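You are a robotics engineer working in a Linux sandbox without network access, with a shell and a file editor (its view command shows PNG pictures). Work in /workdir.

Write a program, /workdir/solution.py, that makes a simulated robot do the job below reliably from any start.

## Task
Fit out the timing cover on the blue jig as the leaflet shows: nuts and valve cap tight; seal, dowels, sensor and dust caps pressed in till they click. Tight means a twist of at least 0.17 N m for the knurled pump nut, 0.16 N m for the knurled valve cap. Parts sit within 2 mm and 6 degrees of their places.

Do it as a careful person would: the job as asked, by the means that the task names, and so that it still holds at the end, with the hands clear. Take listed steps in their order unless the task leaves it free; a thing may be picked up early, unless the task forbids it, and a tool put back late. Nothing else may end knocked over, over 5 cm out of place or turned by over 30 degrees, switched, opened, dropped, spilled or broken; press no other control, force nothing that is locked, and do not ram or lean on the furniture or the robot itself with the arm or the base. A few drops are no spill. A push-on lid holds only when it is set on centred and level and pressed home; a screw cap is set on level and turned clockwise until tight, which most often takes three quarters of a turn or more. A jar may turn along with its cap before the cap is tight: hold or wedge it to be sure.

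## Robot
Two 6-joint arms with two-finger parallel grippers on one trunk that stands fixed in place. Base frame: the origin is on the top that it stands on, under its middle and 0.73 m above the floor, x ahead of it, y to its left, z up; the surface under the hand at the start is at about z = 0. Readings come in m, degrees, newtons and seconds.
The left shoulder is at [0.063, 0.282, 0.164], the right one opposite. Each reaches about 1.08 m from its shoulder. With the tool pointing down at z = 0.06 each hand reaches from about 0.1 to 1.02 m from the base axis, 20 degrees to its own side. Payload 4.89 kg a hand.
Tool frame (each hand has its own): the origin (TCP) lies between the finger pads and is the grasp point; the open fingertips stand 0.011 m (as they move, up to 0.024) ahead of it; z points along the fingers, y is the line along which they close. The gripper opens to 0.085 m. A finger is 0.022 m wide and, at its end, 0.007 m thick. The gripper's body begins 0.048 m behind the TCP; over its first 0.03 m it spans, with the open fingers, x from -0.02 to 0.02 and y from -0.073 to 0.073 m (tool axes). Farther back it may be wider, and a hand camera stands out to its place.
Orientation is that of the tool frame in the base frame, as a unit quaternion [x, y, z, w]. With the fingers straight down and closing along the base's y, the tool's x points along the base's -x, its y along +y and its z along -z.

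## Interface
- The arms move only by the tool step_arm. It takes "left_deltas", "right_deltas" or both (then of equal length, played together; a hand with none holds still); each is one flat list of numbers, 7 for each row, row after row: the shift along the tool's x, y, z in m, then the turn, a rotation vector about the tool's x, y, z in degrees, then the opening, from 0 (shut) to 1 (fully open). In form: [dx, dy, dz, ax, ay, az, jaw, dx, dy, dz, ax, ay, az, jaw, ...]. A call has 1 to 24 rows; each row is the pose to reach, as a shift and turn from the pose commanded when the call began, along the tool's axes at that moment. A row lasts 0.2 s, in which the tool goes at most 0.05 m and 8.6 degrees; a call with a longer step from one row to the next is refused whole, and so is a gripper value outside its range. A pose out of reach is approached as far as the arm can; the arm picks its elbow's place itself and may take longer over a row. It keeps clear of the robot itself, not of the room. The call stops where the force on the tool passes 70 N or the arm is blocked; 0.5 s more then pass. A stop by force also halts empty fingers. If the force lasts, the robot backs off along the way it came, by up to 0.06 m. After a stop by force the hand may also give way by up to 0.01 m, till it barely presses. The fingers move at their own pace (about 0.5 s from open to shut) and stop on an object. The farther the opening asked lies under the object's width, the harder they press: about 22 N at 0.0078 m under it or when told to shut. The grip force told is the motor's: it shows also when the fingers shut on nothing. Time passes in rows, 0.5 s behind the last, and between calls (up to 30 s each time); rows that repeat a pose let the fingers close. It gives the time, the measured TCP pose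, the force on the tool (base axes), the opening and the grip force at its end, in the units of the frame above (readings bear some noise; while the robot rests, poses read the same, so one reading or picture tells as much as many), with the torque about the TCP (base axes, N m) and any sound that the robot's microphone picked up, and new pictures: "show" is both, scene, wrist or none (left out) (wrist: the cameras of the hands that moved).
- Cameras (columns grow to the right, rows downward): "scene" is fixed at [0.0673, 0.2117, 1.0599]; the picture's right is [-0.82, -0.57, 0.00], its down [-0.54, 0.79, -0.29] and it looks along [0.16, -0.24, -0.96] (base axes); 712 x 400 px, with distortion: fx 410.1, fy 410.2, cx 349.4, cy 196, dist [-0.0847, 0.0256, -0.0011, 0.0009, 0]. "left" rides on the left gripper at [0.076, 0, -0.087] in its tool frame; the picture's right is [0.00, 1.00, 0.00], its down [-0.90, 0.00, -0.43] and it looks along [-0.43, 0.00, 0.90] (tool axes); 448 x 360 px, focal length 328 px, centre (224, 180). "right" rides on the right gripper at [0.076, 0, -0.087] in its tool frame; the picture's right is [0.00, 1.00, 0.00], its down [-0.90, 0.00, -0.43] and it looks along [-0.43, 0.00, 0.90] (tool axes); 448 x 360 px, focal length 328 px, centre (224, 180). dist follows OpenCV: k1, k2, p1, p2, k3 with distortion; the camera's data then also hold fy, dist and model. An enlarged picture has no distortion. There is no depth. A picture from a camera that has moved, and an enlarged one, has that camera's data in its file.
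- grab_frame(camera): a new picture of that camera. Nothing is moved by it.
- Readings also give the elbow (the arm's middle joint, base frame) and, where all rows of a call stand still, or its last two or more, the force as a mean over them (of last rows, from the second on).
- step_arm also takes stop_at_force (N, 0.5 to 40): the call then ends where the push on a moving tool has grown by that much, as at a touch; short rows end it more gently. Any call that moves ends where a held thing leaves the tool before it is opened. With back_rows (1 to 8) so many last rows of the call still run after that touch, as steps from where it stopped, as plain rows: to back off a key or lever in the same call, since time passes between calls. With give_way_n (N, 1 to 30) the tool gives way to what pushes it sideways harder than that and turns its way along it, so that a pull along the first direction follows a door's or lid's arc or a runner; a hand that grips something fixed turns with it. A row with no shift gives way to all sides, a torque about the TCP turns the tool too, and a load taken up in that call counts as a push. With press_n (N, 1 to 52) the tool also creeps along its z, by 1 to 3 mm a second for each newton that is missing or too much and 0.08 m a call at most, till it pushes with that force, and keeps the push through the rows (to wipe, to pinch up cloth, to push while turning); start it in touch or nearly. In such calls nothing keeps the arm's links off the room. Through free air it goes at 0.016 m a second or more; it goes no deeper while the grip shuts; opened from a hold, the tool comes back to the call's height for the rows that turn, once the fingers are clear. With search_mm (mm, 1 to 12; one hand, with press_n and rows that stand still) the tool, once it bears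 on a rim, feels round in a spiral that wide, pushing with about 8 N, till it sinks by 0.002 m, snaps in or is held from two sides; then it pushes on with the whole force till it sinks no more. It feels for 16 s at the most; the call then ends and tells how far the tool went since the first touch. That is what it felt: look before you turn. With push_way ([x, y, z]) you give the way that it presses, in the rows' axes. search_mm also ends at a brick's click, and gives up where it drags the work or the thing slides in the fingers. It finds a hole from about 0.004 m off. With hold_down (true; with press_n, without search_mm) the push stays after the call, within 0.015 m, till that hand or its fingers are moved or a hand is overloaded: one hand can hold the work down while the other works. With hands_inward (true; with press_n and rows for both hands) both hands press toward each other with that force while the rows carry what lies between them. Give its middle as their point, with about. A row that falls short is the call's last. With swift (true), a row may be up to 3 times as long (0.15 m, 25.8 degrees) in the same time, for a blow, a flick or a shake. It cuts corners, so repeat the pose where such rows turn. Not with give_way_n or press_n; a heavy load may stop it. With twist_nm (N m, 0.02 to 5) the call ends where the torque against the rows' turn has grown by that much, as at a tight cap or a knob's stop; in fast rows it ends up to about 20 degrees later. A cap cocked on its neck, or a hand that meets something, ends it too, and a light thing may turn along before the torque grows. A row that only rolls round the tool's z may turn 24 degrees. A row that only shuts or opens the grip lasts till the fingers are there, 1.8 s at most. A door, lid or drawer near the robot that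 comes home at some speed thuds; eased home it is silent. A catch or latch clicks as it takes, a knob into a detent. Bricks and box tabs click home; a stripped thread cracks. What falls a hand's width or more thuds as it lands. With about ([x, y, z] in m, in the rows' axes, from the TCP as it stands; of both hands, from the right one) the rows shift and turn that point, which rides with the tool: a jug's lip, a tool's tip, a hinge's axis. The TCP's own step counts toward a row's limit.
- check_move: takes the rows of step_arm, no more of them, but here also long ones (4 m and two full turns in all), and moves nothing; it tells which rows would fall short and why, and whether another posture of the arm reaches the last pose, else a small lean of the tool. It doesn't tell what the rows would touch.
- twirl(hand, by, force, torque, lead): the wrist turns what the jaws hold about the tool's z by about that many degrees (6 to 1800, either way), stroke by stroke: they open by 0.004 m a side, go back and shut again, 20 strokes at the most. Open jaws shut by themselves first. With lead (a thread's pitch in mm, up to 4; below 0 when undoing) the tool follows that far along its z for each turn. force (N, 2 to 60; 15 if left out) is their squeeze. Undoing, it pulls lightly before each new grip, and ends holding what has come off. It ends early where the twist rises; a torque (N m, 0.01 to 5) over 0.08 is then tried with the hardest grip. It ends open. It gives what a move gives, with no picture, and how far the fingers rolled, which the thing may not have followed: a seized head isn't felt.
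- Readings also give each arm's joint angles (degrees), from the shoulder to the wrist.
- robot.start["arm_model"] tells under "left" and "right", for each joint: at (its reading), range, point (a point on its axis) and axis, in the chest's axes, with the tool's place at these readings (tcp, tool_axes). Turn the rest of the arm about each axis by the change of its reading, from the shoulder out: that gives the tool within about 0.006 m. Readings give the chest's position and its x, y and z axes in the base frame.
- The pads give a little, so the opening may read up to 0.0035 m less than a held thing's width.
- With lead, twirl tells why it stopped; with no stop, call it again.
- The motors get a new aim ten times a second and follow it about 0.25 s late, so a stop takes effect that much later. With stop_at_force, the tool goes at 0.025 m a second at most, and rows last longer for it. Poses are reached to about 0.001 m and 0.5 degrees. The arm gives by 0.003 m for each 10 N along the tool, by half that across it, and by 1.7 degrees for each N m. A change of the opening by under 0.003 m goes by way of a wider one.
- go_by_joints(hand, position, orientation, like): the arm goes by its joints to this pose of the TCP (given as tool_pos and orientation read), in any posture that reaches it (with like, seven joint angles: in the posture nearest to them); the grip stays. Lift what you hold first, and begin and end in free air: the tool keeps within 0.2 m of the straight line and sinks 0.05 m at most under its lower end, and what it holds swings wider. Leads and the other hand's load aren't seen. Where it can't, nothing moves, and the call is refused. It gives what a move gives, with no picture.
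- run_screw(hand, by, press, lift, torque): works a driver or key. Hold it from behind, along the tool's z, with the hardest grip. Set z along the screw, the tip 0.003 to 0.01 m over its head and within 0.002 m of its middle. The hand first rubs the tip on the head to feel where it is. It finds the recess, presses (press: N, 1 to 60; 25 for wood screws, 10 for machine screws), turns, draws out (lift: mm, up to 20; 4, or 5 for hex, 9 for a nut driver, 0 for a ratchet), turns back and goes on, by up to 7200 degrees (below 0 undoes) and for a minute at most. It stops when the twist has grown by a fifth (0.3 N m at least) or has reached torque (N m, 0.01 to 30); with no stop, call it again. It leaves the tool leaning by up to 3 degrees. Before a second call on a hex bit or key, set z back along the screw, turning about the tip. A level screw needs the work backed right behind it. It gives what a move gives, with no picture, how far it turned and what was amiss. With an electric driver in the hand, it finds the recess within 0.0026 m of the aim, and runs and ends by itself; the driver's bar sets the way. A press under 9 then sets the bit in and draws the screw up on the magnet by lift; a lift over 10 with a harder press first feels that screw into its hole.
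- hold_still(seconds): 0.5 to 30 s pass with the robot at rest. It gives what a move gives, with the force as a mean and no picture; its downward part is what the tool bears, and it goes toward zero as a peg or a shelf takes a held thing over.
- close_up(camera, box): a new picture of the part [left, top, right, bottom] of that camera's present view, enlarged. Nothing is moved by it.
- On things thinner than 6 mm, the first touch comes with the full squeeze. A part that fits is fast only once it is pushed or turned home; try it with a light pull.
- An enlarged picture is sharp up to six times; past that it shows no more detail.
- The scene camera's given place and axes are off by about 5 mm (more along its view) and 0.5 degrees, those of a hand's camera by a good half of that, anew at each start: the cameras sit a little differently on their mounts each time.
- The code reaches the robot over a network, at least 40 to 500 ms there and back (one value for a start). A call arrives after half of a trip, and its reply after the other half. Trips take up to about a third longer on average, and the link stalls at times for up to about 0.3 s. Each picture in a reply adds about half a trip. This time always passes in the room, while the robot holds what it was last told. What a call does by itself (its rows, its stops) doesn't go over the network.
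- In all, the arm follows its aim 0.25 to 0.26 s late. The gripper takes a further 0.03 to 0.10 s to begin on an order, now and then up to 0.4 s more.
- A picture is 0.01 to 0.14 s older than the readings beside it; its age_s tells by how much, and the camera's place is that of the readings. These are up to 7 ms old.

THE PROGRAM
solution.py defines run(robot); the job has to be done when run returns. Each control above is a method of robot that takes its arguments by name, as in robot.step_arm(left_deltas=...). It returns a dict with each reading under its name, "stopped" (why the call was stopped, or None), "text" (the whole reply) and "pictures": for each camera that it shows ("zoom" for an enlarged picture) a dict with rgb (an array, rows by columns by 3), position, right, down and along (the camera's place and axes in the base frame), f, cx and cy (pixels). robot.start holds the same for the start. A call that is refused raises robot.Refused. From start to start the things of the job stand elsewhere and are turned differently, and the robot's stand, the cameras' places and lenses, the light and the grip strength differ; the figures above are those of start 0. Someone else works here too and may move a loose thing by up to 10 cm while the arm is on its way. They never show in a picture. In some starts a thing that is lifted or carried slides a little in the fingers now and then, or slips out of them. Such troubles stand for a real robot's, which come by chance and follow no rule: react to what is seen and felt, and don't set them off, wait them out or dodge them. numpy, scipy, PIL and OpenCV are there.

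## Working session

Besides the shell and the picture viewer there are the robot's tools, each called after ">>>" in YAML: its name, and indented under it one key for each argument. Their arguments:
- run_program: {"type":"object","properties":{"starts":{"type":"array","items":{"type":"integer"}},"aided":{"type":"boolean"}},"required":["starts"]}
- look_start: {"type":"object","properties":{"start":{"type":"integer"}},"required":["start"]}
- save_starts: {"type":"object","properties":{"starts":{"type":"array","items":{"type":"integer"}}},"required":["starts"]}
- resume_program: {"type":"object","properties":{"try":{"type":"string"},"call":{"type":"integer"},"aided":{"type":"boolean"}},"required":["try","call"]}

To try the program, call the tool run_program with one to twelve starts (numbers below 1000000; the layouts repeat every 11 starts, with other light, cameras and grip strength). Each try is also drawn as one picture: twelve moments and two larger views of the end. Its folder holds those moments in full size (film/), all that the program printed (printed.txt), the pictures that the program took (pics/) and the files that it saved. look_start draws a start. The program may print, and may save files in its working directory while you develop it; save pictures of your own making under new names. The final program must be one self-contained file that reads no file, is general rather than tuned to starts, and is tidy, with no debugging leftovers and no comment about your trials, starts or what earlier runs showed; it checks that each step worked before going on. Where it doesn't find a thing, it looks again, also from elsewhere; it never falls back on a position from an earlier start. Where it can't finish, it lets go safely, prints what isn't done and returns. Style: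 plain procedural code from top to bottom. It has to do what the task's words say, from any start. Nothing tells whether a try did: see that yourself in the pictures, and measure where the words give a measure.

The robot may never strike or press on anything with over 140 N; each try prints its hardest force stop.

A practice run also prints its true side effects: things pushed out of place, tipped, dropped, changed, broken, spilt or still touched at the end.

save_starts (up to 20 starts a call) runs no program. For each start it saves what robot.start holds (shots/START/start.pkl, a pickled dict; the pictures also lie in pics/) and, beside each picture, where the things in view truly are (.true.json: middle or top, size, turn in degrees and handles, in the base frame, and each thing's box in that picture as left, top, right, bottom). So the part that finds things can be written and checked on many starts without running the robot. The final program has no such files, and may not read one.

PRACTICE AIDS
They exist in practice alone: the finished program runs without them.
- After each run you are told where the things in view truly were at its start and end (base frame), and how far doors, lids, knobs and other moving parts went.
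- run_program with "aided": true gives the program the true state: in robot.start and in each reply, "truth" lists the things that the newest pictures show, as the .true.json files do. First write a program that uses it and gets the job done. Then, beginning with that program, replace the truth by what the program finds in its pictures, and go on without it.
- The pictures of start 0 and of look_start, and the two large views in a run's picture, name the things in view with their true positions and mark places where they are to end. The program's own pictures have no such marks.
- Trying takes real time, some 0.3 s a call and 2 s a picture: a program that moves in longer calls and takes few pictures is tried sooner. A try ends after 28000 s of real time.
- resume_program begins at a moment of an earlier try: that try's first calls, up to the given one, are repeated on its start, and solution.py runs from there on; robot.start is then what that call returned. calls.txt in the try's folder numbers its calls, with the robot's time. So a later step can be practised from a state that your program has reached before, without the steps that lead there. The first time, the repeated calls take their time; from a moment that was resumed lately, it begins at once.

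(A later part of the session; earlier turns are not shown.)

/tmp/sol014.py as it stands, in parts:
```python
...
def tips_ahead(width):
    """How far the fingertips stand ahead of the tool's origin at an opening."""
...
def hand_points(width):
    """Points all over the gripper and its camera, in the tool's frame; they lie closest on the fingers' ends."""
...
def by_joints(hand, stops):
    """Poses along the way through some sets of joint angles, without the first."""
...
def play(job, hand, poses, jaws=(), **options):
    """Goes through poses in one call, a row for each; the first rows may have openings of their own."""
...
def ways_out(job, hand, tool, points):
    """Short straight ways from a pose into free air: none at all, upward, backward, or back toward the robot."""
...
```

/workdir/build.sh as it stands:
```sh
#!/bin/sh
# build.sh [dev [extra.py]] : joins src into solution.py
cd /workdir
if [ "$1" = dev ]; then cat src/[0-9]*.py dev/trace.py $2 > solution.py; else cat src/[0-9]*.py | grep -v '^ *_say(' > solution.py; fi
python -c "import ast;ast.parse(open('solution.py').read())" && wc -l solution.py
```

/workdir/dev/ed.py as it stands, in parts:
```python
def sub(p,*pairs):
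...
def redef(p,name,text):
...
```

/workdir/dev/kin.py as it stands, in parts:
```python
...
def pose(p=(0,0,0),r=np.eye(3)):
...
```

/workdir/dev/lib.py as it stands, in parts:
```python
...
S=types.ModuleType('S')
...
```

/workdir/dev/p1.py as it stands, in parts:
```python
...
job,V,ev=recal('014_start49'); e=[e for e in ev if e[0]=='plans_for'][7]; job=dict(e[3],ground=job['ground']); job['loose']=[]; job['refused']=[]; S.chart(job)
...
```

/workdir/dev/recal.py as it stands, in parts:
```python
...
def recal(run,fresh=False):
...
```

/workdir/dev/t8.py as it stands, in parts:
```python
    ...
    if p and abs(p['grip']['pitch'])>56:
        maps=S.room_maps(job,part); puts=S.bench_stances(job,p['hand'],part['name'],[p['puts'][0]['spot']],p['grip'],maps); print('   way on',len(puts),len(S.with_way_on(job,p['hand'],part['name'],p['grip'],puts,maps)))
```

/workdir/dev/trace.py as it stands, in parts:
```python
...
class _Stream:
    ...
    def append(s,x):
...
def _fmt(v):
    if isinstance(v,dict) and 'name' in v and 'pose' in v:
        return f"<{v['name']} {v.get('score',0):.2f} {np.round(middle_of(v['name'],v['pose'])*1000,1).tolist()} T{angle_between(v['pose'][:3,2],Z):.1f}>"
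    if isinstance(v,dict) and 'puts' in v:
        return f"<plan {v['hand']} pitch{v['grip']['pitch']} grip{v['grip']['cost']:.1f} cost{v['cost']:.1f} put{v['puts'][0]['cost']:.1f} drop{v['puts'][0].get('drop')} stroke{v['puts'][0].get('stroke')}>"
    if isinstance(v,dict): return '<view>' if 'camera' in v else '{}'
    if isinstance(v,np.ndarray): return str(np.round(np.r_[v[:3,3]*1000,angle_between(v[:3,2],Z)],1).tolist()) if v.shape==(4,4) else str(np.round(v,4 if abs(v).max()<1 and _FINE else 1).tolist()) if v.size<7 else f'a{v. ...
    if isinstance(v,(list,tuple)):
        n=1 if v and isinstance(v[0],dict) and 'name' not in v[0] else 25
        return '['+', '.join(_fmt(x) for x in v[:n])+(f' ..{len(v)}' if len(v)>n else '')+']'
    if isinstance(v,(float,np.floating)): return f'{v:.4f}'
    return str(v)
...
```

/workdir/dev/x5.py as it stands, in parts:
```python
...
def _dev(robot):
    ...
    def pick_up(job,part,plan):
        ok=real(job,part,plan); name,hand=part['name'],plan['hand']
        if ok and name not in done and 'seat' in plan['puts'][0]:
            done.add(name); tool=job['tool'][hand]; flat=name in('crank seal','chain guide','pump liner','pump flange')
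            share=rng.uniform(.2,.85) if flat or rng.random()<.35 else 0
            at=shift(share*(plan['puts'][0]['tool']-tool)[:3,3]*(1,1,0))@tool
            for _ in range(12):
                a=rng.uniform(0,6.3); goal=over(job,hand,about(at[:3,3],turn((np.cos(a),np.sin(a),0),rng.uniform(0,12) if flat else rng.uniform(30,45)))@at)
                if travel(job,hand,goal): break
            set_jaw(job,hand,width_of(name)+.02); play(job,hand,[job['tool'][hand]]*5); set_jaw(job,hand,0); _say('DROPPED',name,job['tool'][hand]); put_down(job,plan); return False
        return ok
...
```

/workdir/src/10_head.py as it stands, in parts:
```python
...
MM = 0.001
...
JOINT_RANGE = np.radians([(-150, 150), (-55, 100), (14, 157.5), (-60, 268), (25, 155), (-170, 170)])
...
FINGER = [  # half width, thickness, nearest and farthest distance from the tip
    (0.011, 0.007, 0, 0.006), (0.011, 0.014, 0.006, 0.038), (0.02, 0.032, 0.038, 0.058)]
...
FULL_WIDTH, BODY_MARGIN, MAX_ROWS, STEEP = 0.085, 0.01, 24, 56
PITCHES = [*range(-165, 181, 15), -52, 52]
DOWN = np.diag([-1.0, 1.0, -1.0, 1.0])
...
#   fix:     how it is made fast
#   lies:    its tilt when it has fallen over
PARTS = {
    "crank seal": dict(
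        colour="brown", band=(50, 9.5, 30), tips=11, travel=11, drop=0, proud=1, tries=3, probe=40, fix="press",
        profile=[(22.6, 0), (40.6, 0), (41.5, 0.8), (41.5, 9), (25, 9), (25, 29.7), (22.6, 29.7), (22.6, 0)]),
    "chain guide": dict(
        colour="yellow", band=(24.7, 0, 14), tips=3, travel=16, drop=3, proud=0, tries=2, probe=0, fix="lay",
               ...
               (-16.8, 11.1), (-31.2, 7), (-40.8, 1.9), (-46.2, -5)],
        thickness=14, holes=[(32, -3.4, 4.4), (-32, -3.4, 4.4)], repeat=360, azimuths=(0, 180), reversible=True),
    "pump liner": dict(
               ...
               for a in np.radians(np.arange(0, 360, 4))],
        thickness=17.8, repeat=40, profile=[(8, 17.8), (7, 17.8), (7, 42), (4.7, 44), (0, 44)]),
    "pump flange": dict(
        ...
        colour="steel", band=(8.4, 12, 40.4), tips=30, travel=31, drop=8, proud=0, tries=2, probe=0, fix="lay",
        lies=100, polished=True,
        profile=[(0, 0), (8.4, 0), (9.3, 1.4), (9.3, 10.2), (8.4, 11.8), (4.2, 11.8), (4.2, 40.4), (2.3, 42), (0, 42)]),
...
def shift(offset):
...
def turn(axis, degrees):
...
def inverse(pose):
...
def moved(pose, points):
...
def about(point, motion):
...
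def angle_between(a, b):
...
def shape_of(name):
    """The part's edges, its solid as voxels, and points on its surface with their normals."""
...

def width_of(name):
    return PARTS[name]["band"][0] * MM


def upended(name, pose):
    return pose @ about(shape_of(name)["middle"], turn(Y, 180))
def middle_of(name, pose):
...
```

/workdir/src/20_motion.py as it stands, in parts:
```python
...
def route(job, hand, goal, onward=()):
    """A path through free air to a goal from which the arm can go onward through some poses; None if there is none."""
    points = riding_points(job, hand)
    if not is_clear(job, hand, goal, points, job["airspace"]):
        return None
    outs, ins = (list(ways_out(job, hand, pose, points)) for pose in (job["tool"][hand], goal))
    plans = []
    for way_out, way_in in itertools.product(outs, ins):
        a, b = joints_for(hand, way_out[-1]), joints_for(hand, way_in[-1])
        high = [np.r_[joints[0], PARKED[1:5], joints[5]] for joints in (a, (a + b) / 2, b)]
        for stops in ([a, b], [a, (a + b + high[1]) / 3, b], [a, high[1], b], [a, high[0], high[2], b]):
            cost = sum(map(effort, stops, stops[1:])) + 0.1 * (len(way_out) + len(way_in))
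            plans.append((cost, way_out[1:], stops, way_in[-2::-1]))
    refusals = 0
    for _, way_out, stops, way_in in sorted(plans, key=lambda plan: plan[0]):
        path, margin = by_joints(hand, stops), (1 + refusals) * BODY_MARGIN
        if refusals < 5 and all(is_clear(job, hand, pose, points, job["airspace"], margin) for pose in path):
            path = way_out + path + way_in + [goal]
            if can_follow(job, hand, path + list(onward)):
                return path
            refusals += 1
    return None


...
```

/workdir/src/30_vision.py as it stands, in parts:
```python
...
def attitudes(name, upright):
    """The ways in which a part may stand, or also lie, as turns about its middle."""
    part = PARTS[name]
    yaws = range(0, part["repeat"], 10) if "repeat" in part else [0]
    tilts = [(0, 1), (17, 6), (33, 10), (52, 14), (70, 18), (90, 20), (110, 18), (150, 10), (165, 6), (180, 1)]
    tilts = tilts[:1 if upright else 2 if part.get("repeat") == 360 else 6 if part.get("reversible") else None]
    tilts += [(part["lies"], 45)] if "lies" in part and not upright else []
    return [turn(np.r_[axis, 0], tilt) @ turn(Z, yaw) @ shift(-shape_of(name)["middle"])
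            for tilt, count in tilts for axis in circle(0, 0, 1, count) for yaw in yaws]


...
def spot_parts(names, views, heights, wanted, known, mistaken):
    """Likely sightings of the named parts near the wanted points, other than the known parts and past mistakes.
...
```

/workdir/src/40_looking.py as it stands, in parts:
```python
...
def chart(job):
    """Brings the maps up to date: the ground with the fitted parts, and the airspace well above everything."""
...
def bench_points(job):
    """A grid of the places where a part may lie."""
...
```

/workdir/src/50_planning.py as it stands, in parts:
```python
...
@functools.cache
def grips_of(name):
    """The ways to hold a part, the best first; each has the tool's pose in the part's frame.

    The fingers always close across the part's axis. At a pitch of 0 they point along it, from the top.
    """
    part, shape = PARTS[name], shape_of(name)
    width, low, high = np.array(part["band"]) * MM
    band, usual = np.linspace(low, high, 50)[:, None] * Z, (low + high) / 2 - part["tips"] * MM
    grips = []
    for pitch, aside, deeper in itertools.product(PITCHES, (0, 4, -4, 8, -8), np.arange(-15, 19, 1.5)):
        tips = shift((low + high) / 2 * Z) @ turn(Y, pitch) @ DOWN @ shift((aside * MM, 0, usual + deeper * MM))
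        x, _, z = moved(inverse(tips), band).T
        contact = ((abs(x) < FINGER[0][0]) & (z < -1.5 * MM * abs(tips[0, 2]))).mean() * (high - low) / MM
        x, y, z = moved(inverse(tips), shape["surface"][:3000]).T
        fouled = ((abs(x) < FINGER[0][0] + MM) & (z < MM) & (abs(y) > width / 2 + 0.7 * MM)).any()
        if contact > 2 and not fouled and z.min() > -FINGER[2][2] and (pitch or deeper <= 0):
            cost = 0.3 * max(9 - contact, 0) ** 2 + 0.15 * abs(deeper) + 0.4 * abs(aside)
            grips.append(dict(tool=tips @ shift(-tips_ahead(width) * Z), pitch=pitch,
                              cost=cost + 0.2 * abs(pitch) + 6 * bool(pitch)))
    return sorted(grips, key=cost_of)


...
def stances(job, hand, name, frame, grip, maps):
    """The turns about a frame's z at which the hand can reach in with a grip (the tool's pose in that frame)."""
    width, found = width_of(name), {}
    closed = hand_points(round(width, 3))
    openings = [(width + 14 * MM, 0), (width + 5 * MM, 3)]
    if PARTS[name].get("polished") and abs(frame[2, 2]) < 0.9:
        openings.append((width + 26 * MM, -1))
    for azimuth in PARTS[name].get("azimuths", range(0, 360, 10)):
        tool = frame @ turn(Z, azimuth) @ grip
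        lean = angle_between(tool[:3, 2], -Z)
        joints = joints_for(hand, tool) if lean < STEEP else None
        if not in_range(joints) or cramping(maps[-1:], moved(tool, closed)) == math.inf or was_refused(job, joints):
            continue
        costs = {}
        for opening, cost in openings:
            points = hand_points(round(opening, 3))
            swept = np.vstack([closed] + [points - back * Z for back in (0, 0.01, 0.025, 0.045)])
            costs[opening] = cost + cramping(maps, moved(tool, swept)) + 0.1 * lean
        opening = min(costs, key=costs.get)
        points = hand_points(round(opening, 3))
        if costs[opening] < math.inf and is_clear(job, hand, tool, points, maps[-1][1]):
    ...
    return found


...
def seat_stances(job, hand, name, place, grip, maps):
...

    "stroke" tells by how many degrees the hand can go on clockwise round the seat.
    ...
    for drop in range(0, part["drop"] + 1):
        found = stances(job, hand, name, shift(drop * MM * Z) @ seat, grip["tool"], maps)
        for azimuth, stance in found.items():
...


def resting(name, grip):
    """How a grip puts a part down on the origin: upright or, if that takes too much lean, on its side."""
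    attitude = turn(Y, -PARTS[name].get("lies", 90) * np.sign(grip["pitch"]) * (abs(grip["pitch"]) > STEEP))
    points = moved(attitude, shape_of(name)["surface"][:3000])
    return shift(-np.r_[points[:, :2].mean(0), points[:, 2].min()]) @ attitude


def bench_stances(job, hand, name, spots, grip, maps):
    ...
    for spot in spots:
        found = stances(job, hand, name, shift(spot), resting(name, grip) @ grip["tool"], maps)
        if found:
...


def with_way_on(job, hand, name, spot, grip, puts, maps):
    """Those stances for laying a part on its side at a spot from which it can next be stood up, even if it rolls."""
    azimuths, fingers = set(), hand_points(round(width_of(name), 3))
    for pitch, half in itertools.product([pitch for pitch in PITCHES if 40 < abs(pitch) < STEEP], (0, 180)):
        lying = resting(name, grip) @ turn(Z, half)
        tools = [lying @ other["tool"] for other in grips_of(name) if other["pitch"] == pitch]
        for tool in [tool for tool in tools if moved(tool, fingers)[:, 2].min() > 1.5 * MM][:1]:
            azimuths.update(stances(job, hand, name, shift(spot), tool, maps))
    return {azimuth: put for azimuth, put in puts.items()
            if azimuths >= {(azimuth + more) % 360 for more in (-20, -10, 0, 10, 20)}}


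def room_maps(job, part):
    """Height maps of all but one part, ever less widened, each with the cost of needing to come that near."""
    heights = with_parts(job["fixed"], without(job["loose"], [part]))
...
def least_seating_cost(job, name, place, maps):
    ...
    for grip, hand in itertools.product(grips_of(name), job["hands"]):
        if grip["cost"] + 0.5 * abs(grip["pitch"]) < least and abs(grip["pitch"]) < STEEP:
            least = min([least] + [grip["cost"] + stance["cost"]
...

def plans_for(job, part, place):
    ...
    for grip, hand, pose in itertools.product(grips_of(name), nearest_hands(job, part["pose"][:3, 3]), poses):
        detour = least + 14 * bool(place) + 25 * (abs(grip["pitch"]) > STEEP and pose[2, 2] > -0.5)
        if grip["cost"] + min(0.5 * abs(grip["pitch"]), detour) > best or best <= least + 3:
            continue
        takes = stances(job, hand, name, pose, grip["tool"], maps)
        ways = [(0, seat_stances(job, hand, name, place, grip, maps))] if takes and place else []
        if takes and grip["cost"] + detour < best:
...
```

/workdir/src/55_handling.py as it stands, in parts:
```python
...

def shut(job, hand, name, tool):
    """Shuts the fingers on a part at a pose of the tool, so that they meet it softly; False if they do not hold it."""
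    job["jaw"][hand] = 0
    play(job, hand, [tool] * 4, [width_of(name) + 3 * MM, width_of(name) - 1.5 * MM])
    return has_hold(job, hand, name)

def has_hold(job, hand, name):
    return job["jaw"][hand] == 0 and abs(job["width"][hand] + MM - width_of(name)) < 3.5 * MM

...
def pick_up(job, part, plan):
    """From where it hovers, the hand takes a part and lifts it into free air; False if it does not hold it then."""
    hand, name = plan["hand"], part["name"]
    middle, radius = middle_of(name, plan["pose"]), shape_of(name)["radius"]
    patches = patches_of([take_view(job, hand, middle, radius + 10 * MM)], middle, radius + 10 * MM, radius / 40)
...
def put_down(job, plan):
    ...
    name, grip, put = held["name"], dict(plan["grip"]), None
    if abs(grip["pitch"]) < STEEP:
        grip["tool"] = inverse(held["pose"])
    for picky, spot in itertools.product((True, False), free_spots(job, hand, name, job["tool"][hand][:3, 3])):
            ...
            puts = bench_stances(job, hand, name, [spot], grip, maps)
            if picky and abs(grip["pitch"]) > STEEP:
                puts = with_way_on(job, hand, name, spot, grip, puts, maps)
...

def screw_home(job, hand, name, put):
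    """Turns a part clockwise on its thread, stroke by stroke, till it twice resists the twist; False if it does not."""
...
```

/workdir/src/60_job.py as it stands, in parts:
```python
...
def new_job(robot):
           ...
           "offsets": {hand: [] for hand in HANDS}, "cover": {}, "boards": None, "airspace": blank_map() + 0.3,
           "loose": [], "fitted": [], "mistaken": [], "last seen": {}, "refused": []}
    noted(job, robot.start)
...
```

View /workdir/pics/a.png

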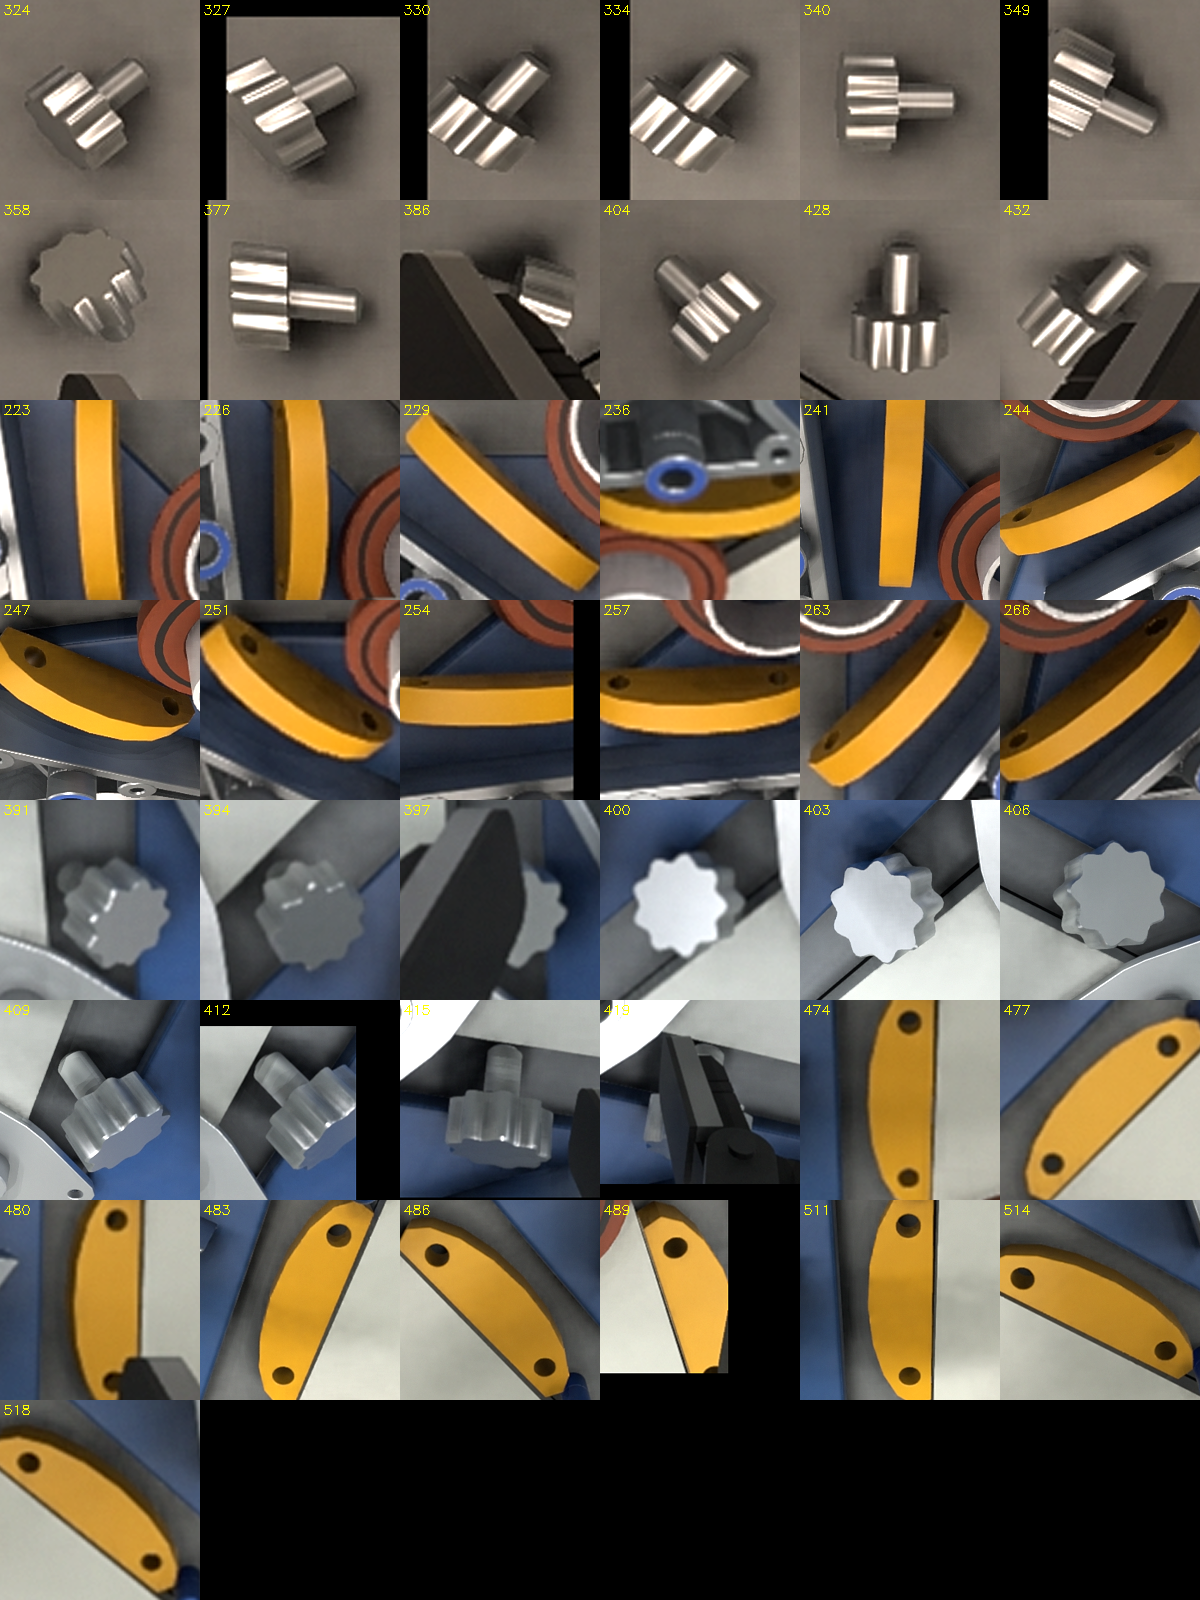

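```bash
cd /workdir && for f in runs/0{09,10,11,12,13,14,15,16}_*/trace.txt; do python - "$f" <<'E'
import sys,re
L=open(sys.argv[1]).read().split('\n'); step=''; out=[]; picks=sum(' pick_up ' in l for l in L)
for i,l in enumerate(L):
    if '>> fit_step' in l: step=l.split('fit_step')[1].split('[')[0].strip()
    if 'held thing left' in l:
        m=re.search(r"step_arm (\{.*?\}) (\[.*?\])",l); out.append(f"{step.split()[-1]}:{m.group(1)[1:-1].replace(chr(39),'')[-9:]} z{m.group(2).split(',')[-1][:-3].strip()}")
if out: print(sys.argv[1].split('/')[1],picks,' | '.join(out))
E
done 2>/dev/null; ls runs/0{09,10,11,12,13,14,15,16}_*/trace.txt 2>/dev/null | wc -l
```

```text
014_start44 16 seal: z85 | piston:force: 12 z76
014_start45 18 seal: z84
014_start46 17 seal:force: 12 z83 | seal: z85
014_start47 30 seal:force: 12 z66 | seal: z86 | nut: z107 | nut: z156 | piston:force: 12 z127
014_start48 23 seal: z85
014_start49 18 seal: z83 | rotor:force: 12 z119 | piston: z125
014_start50 16 seal: z84 | nut:force: 12 z103
014_start51 21 seal: z85 | nut:force: 12 z98 | nut:force: 12 z45
014_start53 15 seal: z84
014_start54 16 seal: z85
014_start58 20 seal: z86 | rotor:force: 12 z110
015_start108 16 piston:_force: 4 z76 | piston:force: 12 z66 | spring: z118
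016_start111 15 guide:force: 12 z70
016_start115 16 sensor: z166
016_start118 21 sensor: z109
39
```

```bash
cd /workdir && grep -B3 -A3 "held thing left" runs/014_start53/trace.txt | cut -c1-330; for r in 47 49; do grep -B2 -A6 "held thing left" runs/014_start$r/trace.txt | grep -E "held thing|pick_up|inspect" | cut -c1-210; done
```

```text
[141 198s]    step_arm {'stop_at_force': 3} [349.1, 107.0, 86.1] F [-0.2, -0.6, -0.3] Tz 0.0200 w 0.0395 
[141 198s] top 3.0961
[142 200s]    step_arm {'press_n': 25, 'push_way': [7.383739487549651e-05, 1.9363407638228505e-05, 0.999999997086 [349.3, 106.0, 83.0] F [-3.5, 0.7, 23.9] Tz 0.0300 w 0.0424 heard: snap
[143 202s]    step_arm {} [348.6, 106.9, 84.5] F [0.4, 0.5, -0.3] Tz 0.0100 w 0.0397 stopped in row 4 (left hand): the held thing left the tool; the commanded pose is now the measured one
[144 203s]    step_arm {'stop_at_force': 3} [348.8, 106.8, 83.8] F [0.5, 0.3, 0.8] Tz -0.0200 w 0.0397 stopped in row 3 (left hand): touch
[144 203s] top 0.7961
[144 203s] top 0.7961
[129 217s]    step_arm {'stop_at_force': 12} [533.0, 178.3, 66.3] F [0.6, -0.7, -1.5] Tz -0.0100 w 0.0002 stopped in row 7 (left hand): the held thing left the tool; the commanded pose is now the measured one
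[131 221s] pick_up <crank seal 0.79 [533.9, 177.8, 14.6] T0.0> <plan left pitch0 grip0.0 cost0.7 put0.5 drop0.0 stroke150> -> False (from 126, cpu 0.2)
[137 228s] inspect <crank seal 0.79 [533.9, 177.8, 14.6] T0.0> -> <crank seal 0.80 [534.5, 178.2, 15.0] T0.0> (from 132, cpu 1.5)
[158 276s]    step_arm {} [348.8, -93.1, 86.4] F [-1.2, 0.0, 0.5] Tz -0.0100 w 0.0398 stopped in row 4 (left hand): the held thing left the tool; the commanded pose is now the measured one
[325 651s] pick_up <pump nut 1.07 [419.8, -400.6, 28.0] T0.0> <plan right pitch0 grip0.0 cost0.9 put0.5 drop0.0 stroke150> -> True (from 322, cpu 0.1)
[327 652s]    step_arm {} [419.9, -401.3, 107.8] F [-0.1, 0.5, 0.0] Tz -0.0300 w 0.0000 stopped in row 1 (right hand): the held thing left the tool; the commanded pose is now the measured one
[342 672s] inspect <pump nut 0.99 [456.1, -391.2, 28.0] T180.0> -> <pump nut 1.01 [456.1, -391.2, 28.1] T180.0> (from 337, cpu 1.2)
[532 1184s] pick_up <pump nut 1.06 [360.5, -560.9, 13.1] T0.0> <plan right pitch0 grip0.0 cost1.2 put1.0 drop0.0 stroke150> -> True (from 529, cpu 0.1)
[534 1188s]    step_arm {} [397.9, -292.9, 156.3] F [0.1, -0.3, 0.1] Tz 0.0100 w 0.0004 heard: thud | stopped in row 14 (right hand): the held thing left the tool; the commanded pose is now the measured one
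[552 1212s] inspect <pump nut 1.03 [436.0, -394.3, 28.1] T0.0> -> <pump nut 1.05 [435.6, -394.1, 28.0] T0.0> (from 547, cpu 1.7)
[729 1799s]    step_arm {'stop_at_force': 12} [299.3, -578.8, 127.0] F [0.2, -0.3, -0.3] Tz 0.0000 w 0.0002 stopped in row 8 (right hand): the held thing left the tool; the commanded pose is now the measured on
[731 1803s] pick_up <valve piston 0.70 [299.5, -579.6, 21.0] T0.0> <plan right pitch0 grip0.0 cost1.7 put1.4 drop0.004 stroke40> -> False (from 726, cpu 0.2)
[737 1809s] inspect <valve piston 0.70 [299.5, -579.6, 21.0] T0.0> -> None (from 732, cpu 2.0)
[753 1836s] inspect <valve piston 0.44 [308.9, -537.1, 13.5] T83.1> -> None (from 745, cpu 4.5)
[142 233s]    step_arm {} [349.3, -92.6, 83.8] F [-0.9, -0.2, 0.1] Tz -0.0100 w 0.0399 stopped in row 4 (left hand): the held thing left the tool; the commanded pose is now the measured one
[302 487s]    step_arm {'stop_at_force': 12} [330.2, -542.2, 119.5] F [1.0, -0.2, 1.2] Tz 0.0100 w 0.0000 stopped in row 8 (right hand): the held thing left the tool; the commanded pose is now the measured one
[304 491s] pick_up <pump rotor 0.60 [330.5, -530.4, 28.7] T27.1> <plan right pitch0 grip0.0 cost4.1 put1.0 drop0.0 stroke150> -> False (from 299, cpu 0.2)
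[310 497s] inspect <pump rotor 0.60 [330.5, -530.4, 28.7] T27.1> -> <pump rotor 0.77 [311.5, -535.3, 22.0] T0.0> (from 305, cpu 1.4)
[577 1198s] pick_up <valve piston 0.72 [371.2, -413.6, 36.0] T0.0> <plan right pitch0 grip0.0 cost1.2 put0.9 drop0.004 stroke40> -> True (from 574, cpu 0.1)
[579 1199s]    step_arm {} [371.1, -411.4, 125.8] F [0.2, 0.2, 0.9] Tz 0.0100 w 0.0000 stopped in row 2 (right hand): the held thing left the tool; the commanded pose is now the measured one
```

```bash
cd /workdir && cp -r src /tmp/src_016 && cat dev/ed.py && grep -n "width_of\|has_hold\|shut(" src/*.py | grep -v "^src/55" ; cd dev && python - <<'E'
from ed import *
sub('10_head',
('''#   lies:    its tilt when it has fallen over
''','''#   lies:    its tilt when it has fallen over
#   rights:  a tilt from which it rights itself when it is let go
#   spare:   another band, rolled about x, by which it can be lifted out of an awkward place or attitude
'''),
('''repeat=360, azimuths=(0, 180), reversible=True),''','''repeat=360, azimuths=(0, 180), reversible=True,
        lies=90, rights=50, spare=dict(band=(14, -5, 19), tips=9, roll=90)),'''),
('''(4.7, 44), (0, 44)]),''','''(4.7, 44), (0, 44)],
        lies=118, rights=38, spare=dict(band=(39, 1, 17), tips=3)),'''),
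('''lies=100, polished=True,''','''lies=100, rights=21, spare=dict(band=(18.6, 1.4, 10.2), tips=2), polished=True,'''),
('''def width_of(name):
    return PARTS[name]["band"][0] * MM


''',''))
sub('20_motion',
('''    outs, ins = (list(ways_out(job, hand, pose, points)) for pose in (job["tool"][hand], goal))
''','''    eased = np.clip(job["joints"][hand], *(JOINT_RANGE + (0.02, -0.02)).T)
    easing = by_joints(hand, [job["joints"][hand], eased])
    outs, ins = (list(ways_out(job, hand, pose, points)) for pose in ([job["tool"][hand], *easing][-1], goal))
'''),
('''path = way_out + path + way_in + [goal]''','''path = easing + way_out + path + way_in + [goal]'''),
('''    """A path through free air to a goal from which the arm can go onward through some poses; None if there is none."""
''','''    """A path through free air to a goal from which the arm can go onward through some poses; None if there is none.

    A joint that has come near its end is first eased back.
    """
'''))
sub('30_vision',
('''    return [turn(np.r_[axis, 0], tilt) @ turn(Z, yaw) @ shift(-shape_of(name)["middle"])
            for tilt, count in tilts for axis in circle(0, 0, 1, count) for yaw in yaws]
''','''    turns = [turn(np.r_[axis, 0], tilt) @ turn(Z, yaw) @ shift(-shape_of(name)["middle"])
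             for tilt, count in tilts for axis in circle(0, 0, 1, count) for yaw in yaws]
    return [pose for pose in turns if part.get("repeat") != 360 or pose[2, 2] > 0.5 or abs(pose[2, 0]) < 0.08]
'''))
redef('50_planning','grips_of','''def grips_on(name, hold):
    """The ways to hold a part by one band. The fingers close across it; at a pitch of 0 they come from its top.

    Each has the tool's pose in the part's frame, and the tilt at which the hand can then put the part down.
    """
    part, shape = PARTS[name], shape_of(name)
    width, low, high = np.array(hold["band"]) * MM
    centre = about(shape["middle"], turn(X, hold.get("roll", 0))) @ shift((low + high) / 2 * Z)
    band = moved(centre, np.linspace(low - high, high - low, 50)[:, None] / 2 * Z)
    usual = (low + high) / 2 - hold["tips"] * MM
    for pitch, aside, deeper in itertools.product(PITCHES, (0, 4, -4, 8, -8), np.arange(-15, 19, 1.5)):
        tips = centre @ turn(Y, pitch) @ DOWN @ shift((aside * MM, 0, usual + deeper * MM))
        x, _, z = moved(inverse(tips), band).T
        met = (abs(x) < FINGER[0][0]) & (z < -1.5 * MM * abs(tips[0, 2]))
        contact = met.mean() * (high - low) / MM
        x, y, z = moved(inverse(tips), shape["surface"][:3000]).T
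        fouled = ((abs(x) < FINGER[0][0] + MM) & (z < MM) & (abs(y) > width / 2 + 0.7 * MM)).any()
        if contact > 2 and not fouled and z.min() > -FINGER[2][2] and (pitch or deeper <= 0):
            tilts = [tilt for tilt in (0, part.get("rights", 0)) if angle_between(tips[:3, 2], -Z) - tilt < STEEP]
            cost = 0.3 * max(9 - contact, 0) ** 2 + 0.15 * abs(deeper) + 0.4 * abs(aside)
            yield dict(tool=tips @ shift(-tips_ahead(width) * Z), width=width, pitch=pitch,
                       tilt=min(tilts, default=part.get("lies", 90)), seats=hold is part and 0 in tilts,
                       cost=cost + 0.2 * abs(pitch) + 6 * bool(pitch) + 20 * (hold is not part))


@functools.cache
def grips_of(name):
    """All the ways to hold a part, the best first."""
    holds = filter(None, [PARTS[name], PARTS[name].get("spare")])
    return sorted((grip for hold in holds for grip in grips_on(name, hold)), key=cost_of)
''')
E
sed -n 1,12p ../src/50_planning.py
```

```text
def sub(p,*pairs):
    p='/workdir/src/'+p; s=open(p).read()
    for a,b in pairs:
        assert a in s,(p,a); s=s.replace(a,b)
    open(p,'w').write(s)
def redef(p,name,text):
    p='/workdir/src/'+p; s=open(p).read(); a=s.index('def '+name+'('); b=s.find('\n\n\n',a)
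    open(p,'w').write(s[:a]+text.strip('\n')+(s[b:] if b>0 else '\n'))
src/10_head.py:311:def width_of(name):
src/50_planning.py:50:    width, found = width_of(name), {}
src/50_planning.py:132:    azimuths, fingers = set(), hand_points(round(width_of(name), 3))


# ----------------------------------------------------------------------------------------------------- planning

@functools.cache
def grips_of(name):
    """The ways to hold a part, the best first; each has the tool's pose in the part's frame.

    The fingers always close across the part's axis. At a pitch of 0 they point along it, from the top.
    """
    part, shape = PARTS[name], shape_of(name)
    width, low, high = np.array(part["band"]) * MMTraceback (most recent call last):
  File "<stdin>", line 2, in <module>
  File "/workdir/dev/ed.py", line 2, in sub
    p='/workdir/src/'+p; s=open(p).read()
                           ~~~~^^^
FileNotFoundError: [Errno 2] No such file or directory: '/workdir/src/10_head'
```

```bash
cd /workdir/dev && sed -i "s#p='/workdir/src/'+p;#p='/workdir/src/'+p.replace('.py','')+'.py';#" ed.py && python - <<'E'
from ed import *
sub('10_head',
('''#   lies:    its tilt when it has fallen over
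''','''#   lies:    its tilt when it has fallen over
#   rights:  a tilt from which it rights itself when it is let go
#   spare:   another band, rolled about x, by which it can be lifted out of an awkward place or attitude
'''),
('''repeat=360, azimuths=(0, 180), reversible=True),''','''repeat=360, azimuths=(0, 180), reversible=True,
        lies=90, rights=50, spare=dict(band=(14, -5, 19), tips=9, roll=90)),'''),
('''(4.7, 44), (0, 44)]),''','''(4.7, 44), (0, 44)],
        lies=118, rights=38, spare=dict(band=(39, 1, 17), tips=3)),'''),
('''lies=100, polished=True,''','''lies=100, rights=21, spare=dict(band=(18.6, 1.4, 10.2), tips=2), polished=True,'''),
('''def width_of(name):
    return PARTS[name]["band"][0] * MM


''',''))
sub('20_motion',
('''    outs, ins = (list(ways_out(job, hand, pose, points)) for pose in (job["tool"][hand], goal))
''','''    eased = np.clip(job["joints"][hand], *(JOINT_RANGE + (0.02, -0.02)).T)
    easing = by_joints(hand, [job["joints"][hand], eased])
    outs, ins = (list(ways_out(job, hand, pose, points)) for pose in ([job["tool"][hand], *easing][-1], goal))
'''),
('''path = way_out + path + way_in + [goal]''','''path = easing + way_out + path + way_in + [goal]'''),
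('''    """A path through free air to a goal from which the arm can go onward through some poses; None if there is none."""
''','''    """A path through free air to a goal from which the arm can go onward through some poses; None if there is none.

    A joint that has come near its end is first eased back.
    """
'''))
sub('30_vision',
('''    return [turn(np.r_[axis, 0], tilt) @ turn(Z, yaw) @ shift(-shape_of(name)["middle"])
            for tilt, count in tilts for axis in circle(0, 0, 1, count) for yaw in yaws]
''','''    turns = [turn(np.r_[axis, 0], tilt) @ turn(Z, yaw) @ shift(-shape_of(name)["middle"])
             for tilt, count in tilts for axis in circle(0, 0, 1, count) for yaw in yaws]
    return [pose for pose in turns if part.get("repeat") != 360 or pose[2, 2] > 0.5 or abs(pose[2, 0]) < 0.08]
'''))
sub('50_planning',('''@functools.cache
def grips_of''','def grips_of'))
redef('50_planning','grips_of','''def grips_on(name, hold):
    """The ways to hold a part by one band. The fingers close across it; at a pitch of 0 they come from its top.

    Each has the tool's pose in the part's frame, and the tilt at which the hand can then put the part down.
    """
    part, shape = PARTS[name], shape_of(name)
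    width, low, high = np.array(hold["band"]) * MM
    centre = about(shape["middle"], turn(X, hold.get("roll", 0))) @ shift((low + high) / 2 * Z)
    band = moved(centre, np.linspace(low - high, high - low, 50)[:, None] / 2 * Z)
    usual = (low + high) / 2 - hold["tips"] * MM
    for pitch, aside, deeper in itertools.product(PITCHES, (0, 4, -4, 8, -8), np.arange(-15, 19, 1.5)):
        tips = centre @ turn(Y, pitch) @ DOWN @ shift((aside * MM, 0, usual + deeper * MM))
        x, _, z = moved(inverse(tips), band).T
        contact = ((abs(x) < FINGER[0][0]) & (z < -1.5 * MM * abs(tips[0, 2]))).mean() * (high - low) / MM
        x, y, z = moved(inverse(tips), shape["surface"][:3000]).T
        fouled = ((abs(x) < FINGER[0][0] + MM) & (z < MM) & (abs(y) > width / 2 + 0.7 * MM)).any()
        if contact > 2 and not fouled and z.min() > -FINGER[2][2] and (pitch or deeper <= 0):
            tilts = [tilt for tilt in (0, part.get("rights", 0)) if angle_between(tips[:3, 2], -Z) - tilt < STEEP]
            cost = 0.3 * max(9 - contact, 0) ** 2 + 0.15 * abs(deeper) + 0.4 * abs(aside)
            yield dict(tool=tips @ shift(-tips_ahead(width) * Z), width=width, pitch=pitch,
                       tilt=min(tilts, default=part.get("lies", 90)), seats=hold is part and 0 in tilts,
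                       cost=cost + 0.2 * abs(pitch) + 6 * bool(pitch) + 20 * (hold is not part))


@functools.cache
def grips_of(name):
    """All the ways to hold a part, the best first."""
    holds = filter(None, [PARTS[name], PARTS[name].get("spare")])
    return sorted((grip for hold in holds for grip in grips_on(name, hold)), key=cost_of)
''')
redef('50_planning','resting','''def resting(name, grip):
    """How a grip puts a part down on the origin: upright or, if that takes too much lean, tilted or on its side."""
    attitude = turn(np.cross(grip["tool"][:3, 2], -Z), grip["tilt"])
    points = moved(attitude, shape_of(name)["surface"][:3000])
    return shift(-np.r_[points[:, :2].mean(0), points[:, 2].min()]) @ attitude
''')
redef('50_planning','with_way_on','''def with_way_on(job, hand, name, spot, grip, puts, maps):
    """Those stances for laying a part on its side at a spot from which it can next be stood up, even if it rolls."""
    azimuths = set()
    for pitch, half in itertools.product(PITCHES, (0, 180)):
        lying = resting(name, grip) @ turn(Z, half)
        grips = [dict(other, tool=lying @ other["tool"]) for other in grips_of(name)
                 if other["pitch"] == pitch and other["tilt"] < STEEP]
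        for other in grips:
            if moved(other["tool"], hand_points(round(other["width"], 3)))[:, 2].min() > 1.5 * MM:
                azimuths.update(stances(job, hand, name, shift(spot), other, maps))
                break
    return {azimuth: put for azimuth, put in puts.items()
            if azimuths >= {(azimuth + more) % 360 for more in (-20, -10, 0, 10, 20)}}
''')
sub('50_planning',
('''with a grip (the tool's pose in that frame)."""
    width, found = width_of(name), {}''','''with a grip that is given in that frame."""
    width, found = grip["width"], {}'''),
('''tool = frame @ turn(Z, azimuth) @ grip
''','''tool = frame @ turn(Z, azimuth) @ grip["tool"]
'''),
('''@ seat, grip["tool"], maps)''','''@ seat, grip, maps)'''),
('''shift(spot), resting(name, grip) @ grip["tool"], maps)''','''shift(spot), dict(grip, tool=resting(name, grip) @ grip["tool"]), maps)'''),
('''< least and abs(grip["pitch"]) < STEEP:''','''< least and grip["seats"]:'''),
('''25 * (abs(grip["pitch"]) > STEEP and''','''25 * (grip["tilt"] > STEEP and'''),
('''pose, grip["tool"], maps)''','''pose, grip, maps)'''),
('''if takes and place else []''','''if takes and place and grip["seats"] else []'''))
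sub('55_handling',
('''def shut(job, hand, name, tool):
    """Shuts the fingers on a part at a pose of the tool, so that they meet it softly; False if they do not hold it."""
    job["jaw"][hand] = 0
    play(job, hand, [tool] * 4, [width_of(name) + 3 * MM, width_of(name) - 1.5 * MM])
''','''def shut(job, hand, tool):
    """Shuts the fingers on a part at a pose of the tool, so that they meet it softly; False if they do not hold it."""
    job["jaw"][hand] = 0
    play(job, hand, [tool] * 4, [job["grip"]["width"] + 3 * MM, job["grip"]["width"] - 1.5 * MM])
'''),
('MM - width_of(name))','MM - job["grip"]["width"])'),
('has_hold(job, hand, name)','has_hold(job, hand)'),('shut(job, hand, name, ','shut(job, hand, '),
('''    hand, name = plan["hand"], part["name"]
''','''    hand, name, job["grip"] = plan["hand"], part["name"], plan["grip"]
'''),
('''    if abs(grip["pitch"]) < STEEP:
''','''    if not grip["tilt"]:
'''))
E
sed -i "s/width_of(name)+.02/plan['grip']['width']+.02/" x5.py; sed -i "s/pitch{v\['grip'\]\['pitch'\]} /pitch{v['grip']['pitch']} w{v['grip']['width']*1000:.0f} tilt{v['grip']['tilt']} /" trace.py; cat an.py; cat p1.py t8.py; cd ..; ./build.sh; python dev/lint.py
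```

```text
import sys,re
L=open(f'/workdir/runs/{sys.argv[1]}/trace.txt').read().split('\n'); out=[]; cur=['survey']; stops=0; last=None
def add(s):
    m=re.match(r'(.*?)(\*(\d+))?$',cur[-1])
    if m[1]==s: cur[-1]=f'{s}*{int(m[3] or 1)+1}'
    else: cur.append(s)
for l in L:
    m=re.match(r'\[(\d+) (\d+)s\] +(.*)',l)
    if not m:
        if l.strip(): add(l.strip()[-90:])
        continue
    n,t,s=m.groups(); w=s.split()[0]
    if s.startswith('>> fit_step'): out.append(cur); cur=[re.match(r'>> fit_step (?:\w+ )?([a-z]+) \[',s)[1].upper()+'@'+n]
    elif w=='spot_parts': add(f"spot{s.count('<')}")
    elif w=='inspect':
        r=s.split('->')[1]
        if 'None' in r: add('inspNone')
        else:
            sc,T=re.search(r' ([\d.]+) \[.*T([\d.]+)',r).groups()
            if float(sc)<.62 or float(T)>12: add(f'i{sc}T{float(T):.0f}')
    elif w=='plans_for':
        p=re.search(r'<plan (\w)\w+ pitch(-?\d+) grip\S+ cost(\d+)\S+ put\S+ drop(\S+)',s)
        if not p: add('NOPLAN')
        elif p[4]=='None' or int(p[3])>21: add(f"{'bench' if p[4]=='None' else 'plan'}{p[1].upper()}{p[2]}c{p[3]}")
    elif w in('pick_up','check_hold','set_in','screw_home','install','fit_step') and '-> False' in s: add(f'{w}FAIL@{n}')
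    elif w=='put_down': add('put')
    elif w=='stop': add('.')
    elif w=='searched': add('S')
    elif w=='check:': add('chk')
    elif w=='REFUSED': add(s[:80])
    elif w=='feel_top':
        v=float(re.search(r'-> (\S+)',s)[1])*1000
        if abs(v)>.95: add(f'top{v:.1f}')
    elif w=='step_arm':
        h=re.search(r'heard: ([^|]*)',s)
        if h and h[1].strip()!='snap': add(h[1].strip()+'@'+n)
        st=re.search(r'stopped in row \d+ \(\w+ hand\): ([^;|]*)',s)
        if st and not re.match('touch|the torque grew|it sank',st[1]): add(f'<{st[1][:40]}>@{n}')
    elif w=='note': add(s[5:])
out.append(cur)
print(' | '.join(' '.join(c) for c in out if c[1:] not in(['.'],['.','S'],['.*2'])))
"""plans for fallen parts at random places"""
from recal import *
job,V,ev=recal('014_start49'); e=[e for e in ev if e[0]=='plans_for'][7]; job=dict(e[3],ground=job['ground']); job['loose']=[]; job['refused']=[]; S.chart(job)
rng=np.random.default_rng(int(sys.argv[1])); name=sys.argv[2]; T=float(sys.argv[3]); out=[]
P=S.bench_points(job); P=P[(P[:,2]<.016)&(P[:,0]>.12)&(P[:,0]<.53)&(P[:,1]>-.56)&(P[:,1]<.35)]
while len(out)<int(sys.argv[4]):
    p=P[rng.integers(len(P))]; yaw=rng.integers(360); A=S.turn(S.Z,yaw)@S.turn(S.Y,T)@S.shift(-S.shape_of(name)['middle']); pts=S.moved(A,S.shape_of(name)['surface'])
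    if np.ptp(job['fixed'][S.cells_of(pts+p)])>0: continue
    part=dict(name=name,pose=S.shift(p-pts[:,2].min()*S.Z)@A,score=1,hand=S.nearest_hands(job,p)[0]); job['loose']=[part]; S.chart(job); t=time.time()
    pl=S.plans_for(job,part,dict(S.STEPS)[name]); out.append(1)
    print(np.int32(p*1000),yaw,(pl[0]['hand'][0],pl[0]['grip']['pitch'],round(pl[0]['cost']),round(pl[0]['opening']*1000),len(pl)) if pl else None,'%.0fs'%(time.time()-t),end=' | ',flush=True)
"""t8.py RUN:call ... replans from the state before a plans_for event"""
from lib import *
def state(run,call,name='plans_for'):
    e=[e for e in events(run) if e[0]==name and e[2]>=call][0]; job=e[3]; job['load']=job.get('load') or {h:np.zeros(6) for h in S.HANDS}
    job['ground']=S.ground_map(job['station'],job['boards']); S.chart(job); return job,e
def show(job,part,place):
    t=time.time(); plans=S.plans_for(job,part,place); t=time.time()-t
    if not plans: return print(part['name'],'NO PLAN',f'{t:.0f}s')
    p=plans[0]; q=p['puts'][0]
    print(f"{part['name']} T{tilt(part['pose']):.0f} {p['hand']} pitch {p['grip']['pitch']} grip {p['grip']['cost']:.0f} lean {S.angle_between(p['tool'][:3,2],-S.Z):.0f} open {p['opening']*1000:.0f} gap {S.body_gap(job,p['hand'],p['tool'],S.hand_points(.03))*1000:.0f} put {q['cost']:.0f} {'seat' if 'seat' in q else np.round(q['spot']*1000)} total {p['cost']:.0f} n{len(plans)} {t:.0f}s"); return p
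if __name__=='__main__':
  for spec in sys.argv[1:]:
    run,call=spec.replace('_','_start').split(':'); job,e=state(run,int(call)); part,place=e[4]
    part=min(job['loose'],key=lambda p:S.distance(p['pose'][:3,3],part['pose'][:3,3])); print(spec,end=' '); p=show(job,part,place)
    if p and abs(p['grip']['pitch'])>56:
        maps=S.room_maps(job,part); puts=S.bench_stances(job,p['hand'],part['name'],[p['puts'][0]['spot']],p['grip'],maps); print('   way on',len(puts),len(S.with_way_on(job,p['hand'],part['name'],p['grip'],puts,maps)))
2066 solution.py
undefined set()
unused {'run'}
shadow in edges_of {'run'}
shadow in joints_for {'run'}
unused in screw_home {'name'}
long []
```

```bash
cd /workdir/dev && python - <<'E'
from ed import *
sub('55_handling',('screw_home(job, hand, name, put)','screw_home(job, hand, put)'),('if picky and abs(grip["pitch"]) > STEEP:','if picky and grip["tilt"] > STEEP:'))
sub('60_job',('"loose": [], "fitted"','"grip": None, "loose": [], "fitted"'))
E
sed -i 's/pitch(-?\\d+) grip/pitch(-?\\d+ w\\d+ tilt\\d+|-?\\d+) grip/' an.py; sed -i "s/{p\[2\]}c{p\[3\]}/{p[2].replace(' ','').replace('tilt','t')}c{p[3]}/" an.py
python - <<'E'
s=open('t8.py').read(); s=s[:s.index("    if p and abs(p['grip']")].replace("grip {p['grip']['cost']:.0f}","w{p['grip']['width']*1000:.0f} tilt{p['grip']['tilt']} grip {p['grip']['cost']:.0f}"); open('t8.py','w').write(s)
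s=open('p1.py').read().replace("pl[0]['grip']['pitch'],","pl[0]['grip']['pitch'],round(pl[0]['grip']['width']*1000),pl[0]['grip']['tilt'],"); open('p1.py','w').write(s)
E
cat > w6.py <<'E'
"""w6.py run,name,a,b,x,y : spot a part from the wide views in a..b round x,y"""
from recal import *
np.set_printoptions(precision=1,suppress=True,linewidth=200)
for spec in sys.argv[1:]:
    run,name,a,b,x,y=spec.split(','); run=run.replace('_','_start'); job,V,ev=recal(run); name=[n for n in S.PARTS if name in n][0]
    job['fitted']=[];job['loose']=[]; S.chart(job); W=S.bench_points(job); W=W[np.hypot(W[:,0]-int(x)*MM,W[:,1]-int(y)*MM)<.14]
    known=[p for p in [e for e in ev if e[1]>=int(a)][0][3]['loose'] if p['name']!=name and p['score']>.6]
    t=time.time(); f=S.spot_parts([name],[v for v in V if int(a)<=v['call']<=int(b) and not v['zoom']],job['fixed'],W,known,[])
    print(spec,'%.0fs'%(time.time()-t),[('%.2f'%p['score'],S.middle_of(name,p['pose'])*1000,round(tilt(p['pose']))) for p in f])
E
(python w6.py 016_111,rotor,317,335,300,60 016_112,guide,216,230,350,50 016_110,piston,6700,7460,280,-520 2>&1 | tail -8 ; grep -h plans_for ../runs/016_start116/trace.txt ../runs/016_start118/trace.txt | grep -- '-> \[\]' | cut -c1-90 | sed -n '1p;14,22p' ) & python p1.py 0 'pump rotor' 118 8; wait
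```

```text
[ 480 -199   12] 229 None 8s | [ 340 -539    0] 97 None 6s | [ 160 -299    0] 5 None 7s | [180 320   0] 292 None 7s | 016_111,rotor,317,335,300,60 13s []
016_112,guide,216,230,350,50 2s [('0.94', array([370.6,  61. ,  24.4]), 90)]
016_110,piston,6700,7460,280,-520 1s []
[409 681s] plans_for <pump rotor 0.70 [383.7, -218.0, 20.1] T143.5> [0, -142, 25] -> [] (f
[177 270s] plans_for <valve piston 0.64 [255.0, 0.6, 39.6] T110.5> [-130, -30, 18.3000] ->
[259 426s] plans_for <valve piston 0.65 [255.0, 0.6, 39.6] T110.3> [-130, -30, 18.3000] ->
[415 683s] plans_for <valve piston 0.59 [254.8, 0.5, 40.2] T109.9> [-130, -30, 18.3000] ->
[486 802s] plans_for <chain guide 0.76 [333.6, 208.3, 8.1] T17.7> [0, 63.4000, 42.8000] ->
[514 843s] plans_for <chain guide 0.79 [332.8, 208.2, 9.3] T19.6> [0, 63.4000, 42.8000] ->
[575 917s] plans_for <chain guide 0.86 [332.9, 207.7, 9.0] T13.7> [0, 63.4000, 42.8000] ->
[600 956s] plans_for <chain guide 0.77 [333.6, 208.3, 7.5] T18.0> [0, 63.4000, 42.8000] ->
[661 1026s] plans_for <chain guide 1.05 [333.6, 206.3, 7.7] T0.0> [0, 63.4000, 42.8000] ->
[880 1412s] plans_for <crank sensor 0.67 [246.7, 454.4, 11.2] T98.2> [108, 22, 41.4000] ->
[380 340   0] 195 None 6s | [ 360 -399   14] 336 None 6s | [400 260  14] 0 None 5s | [ 279 -459   14] 308 None 6s | 
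```

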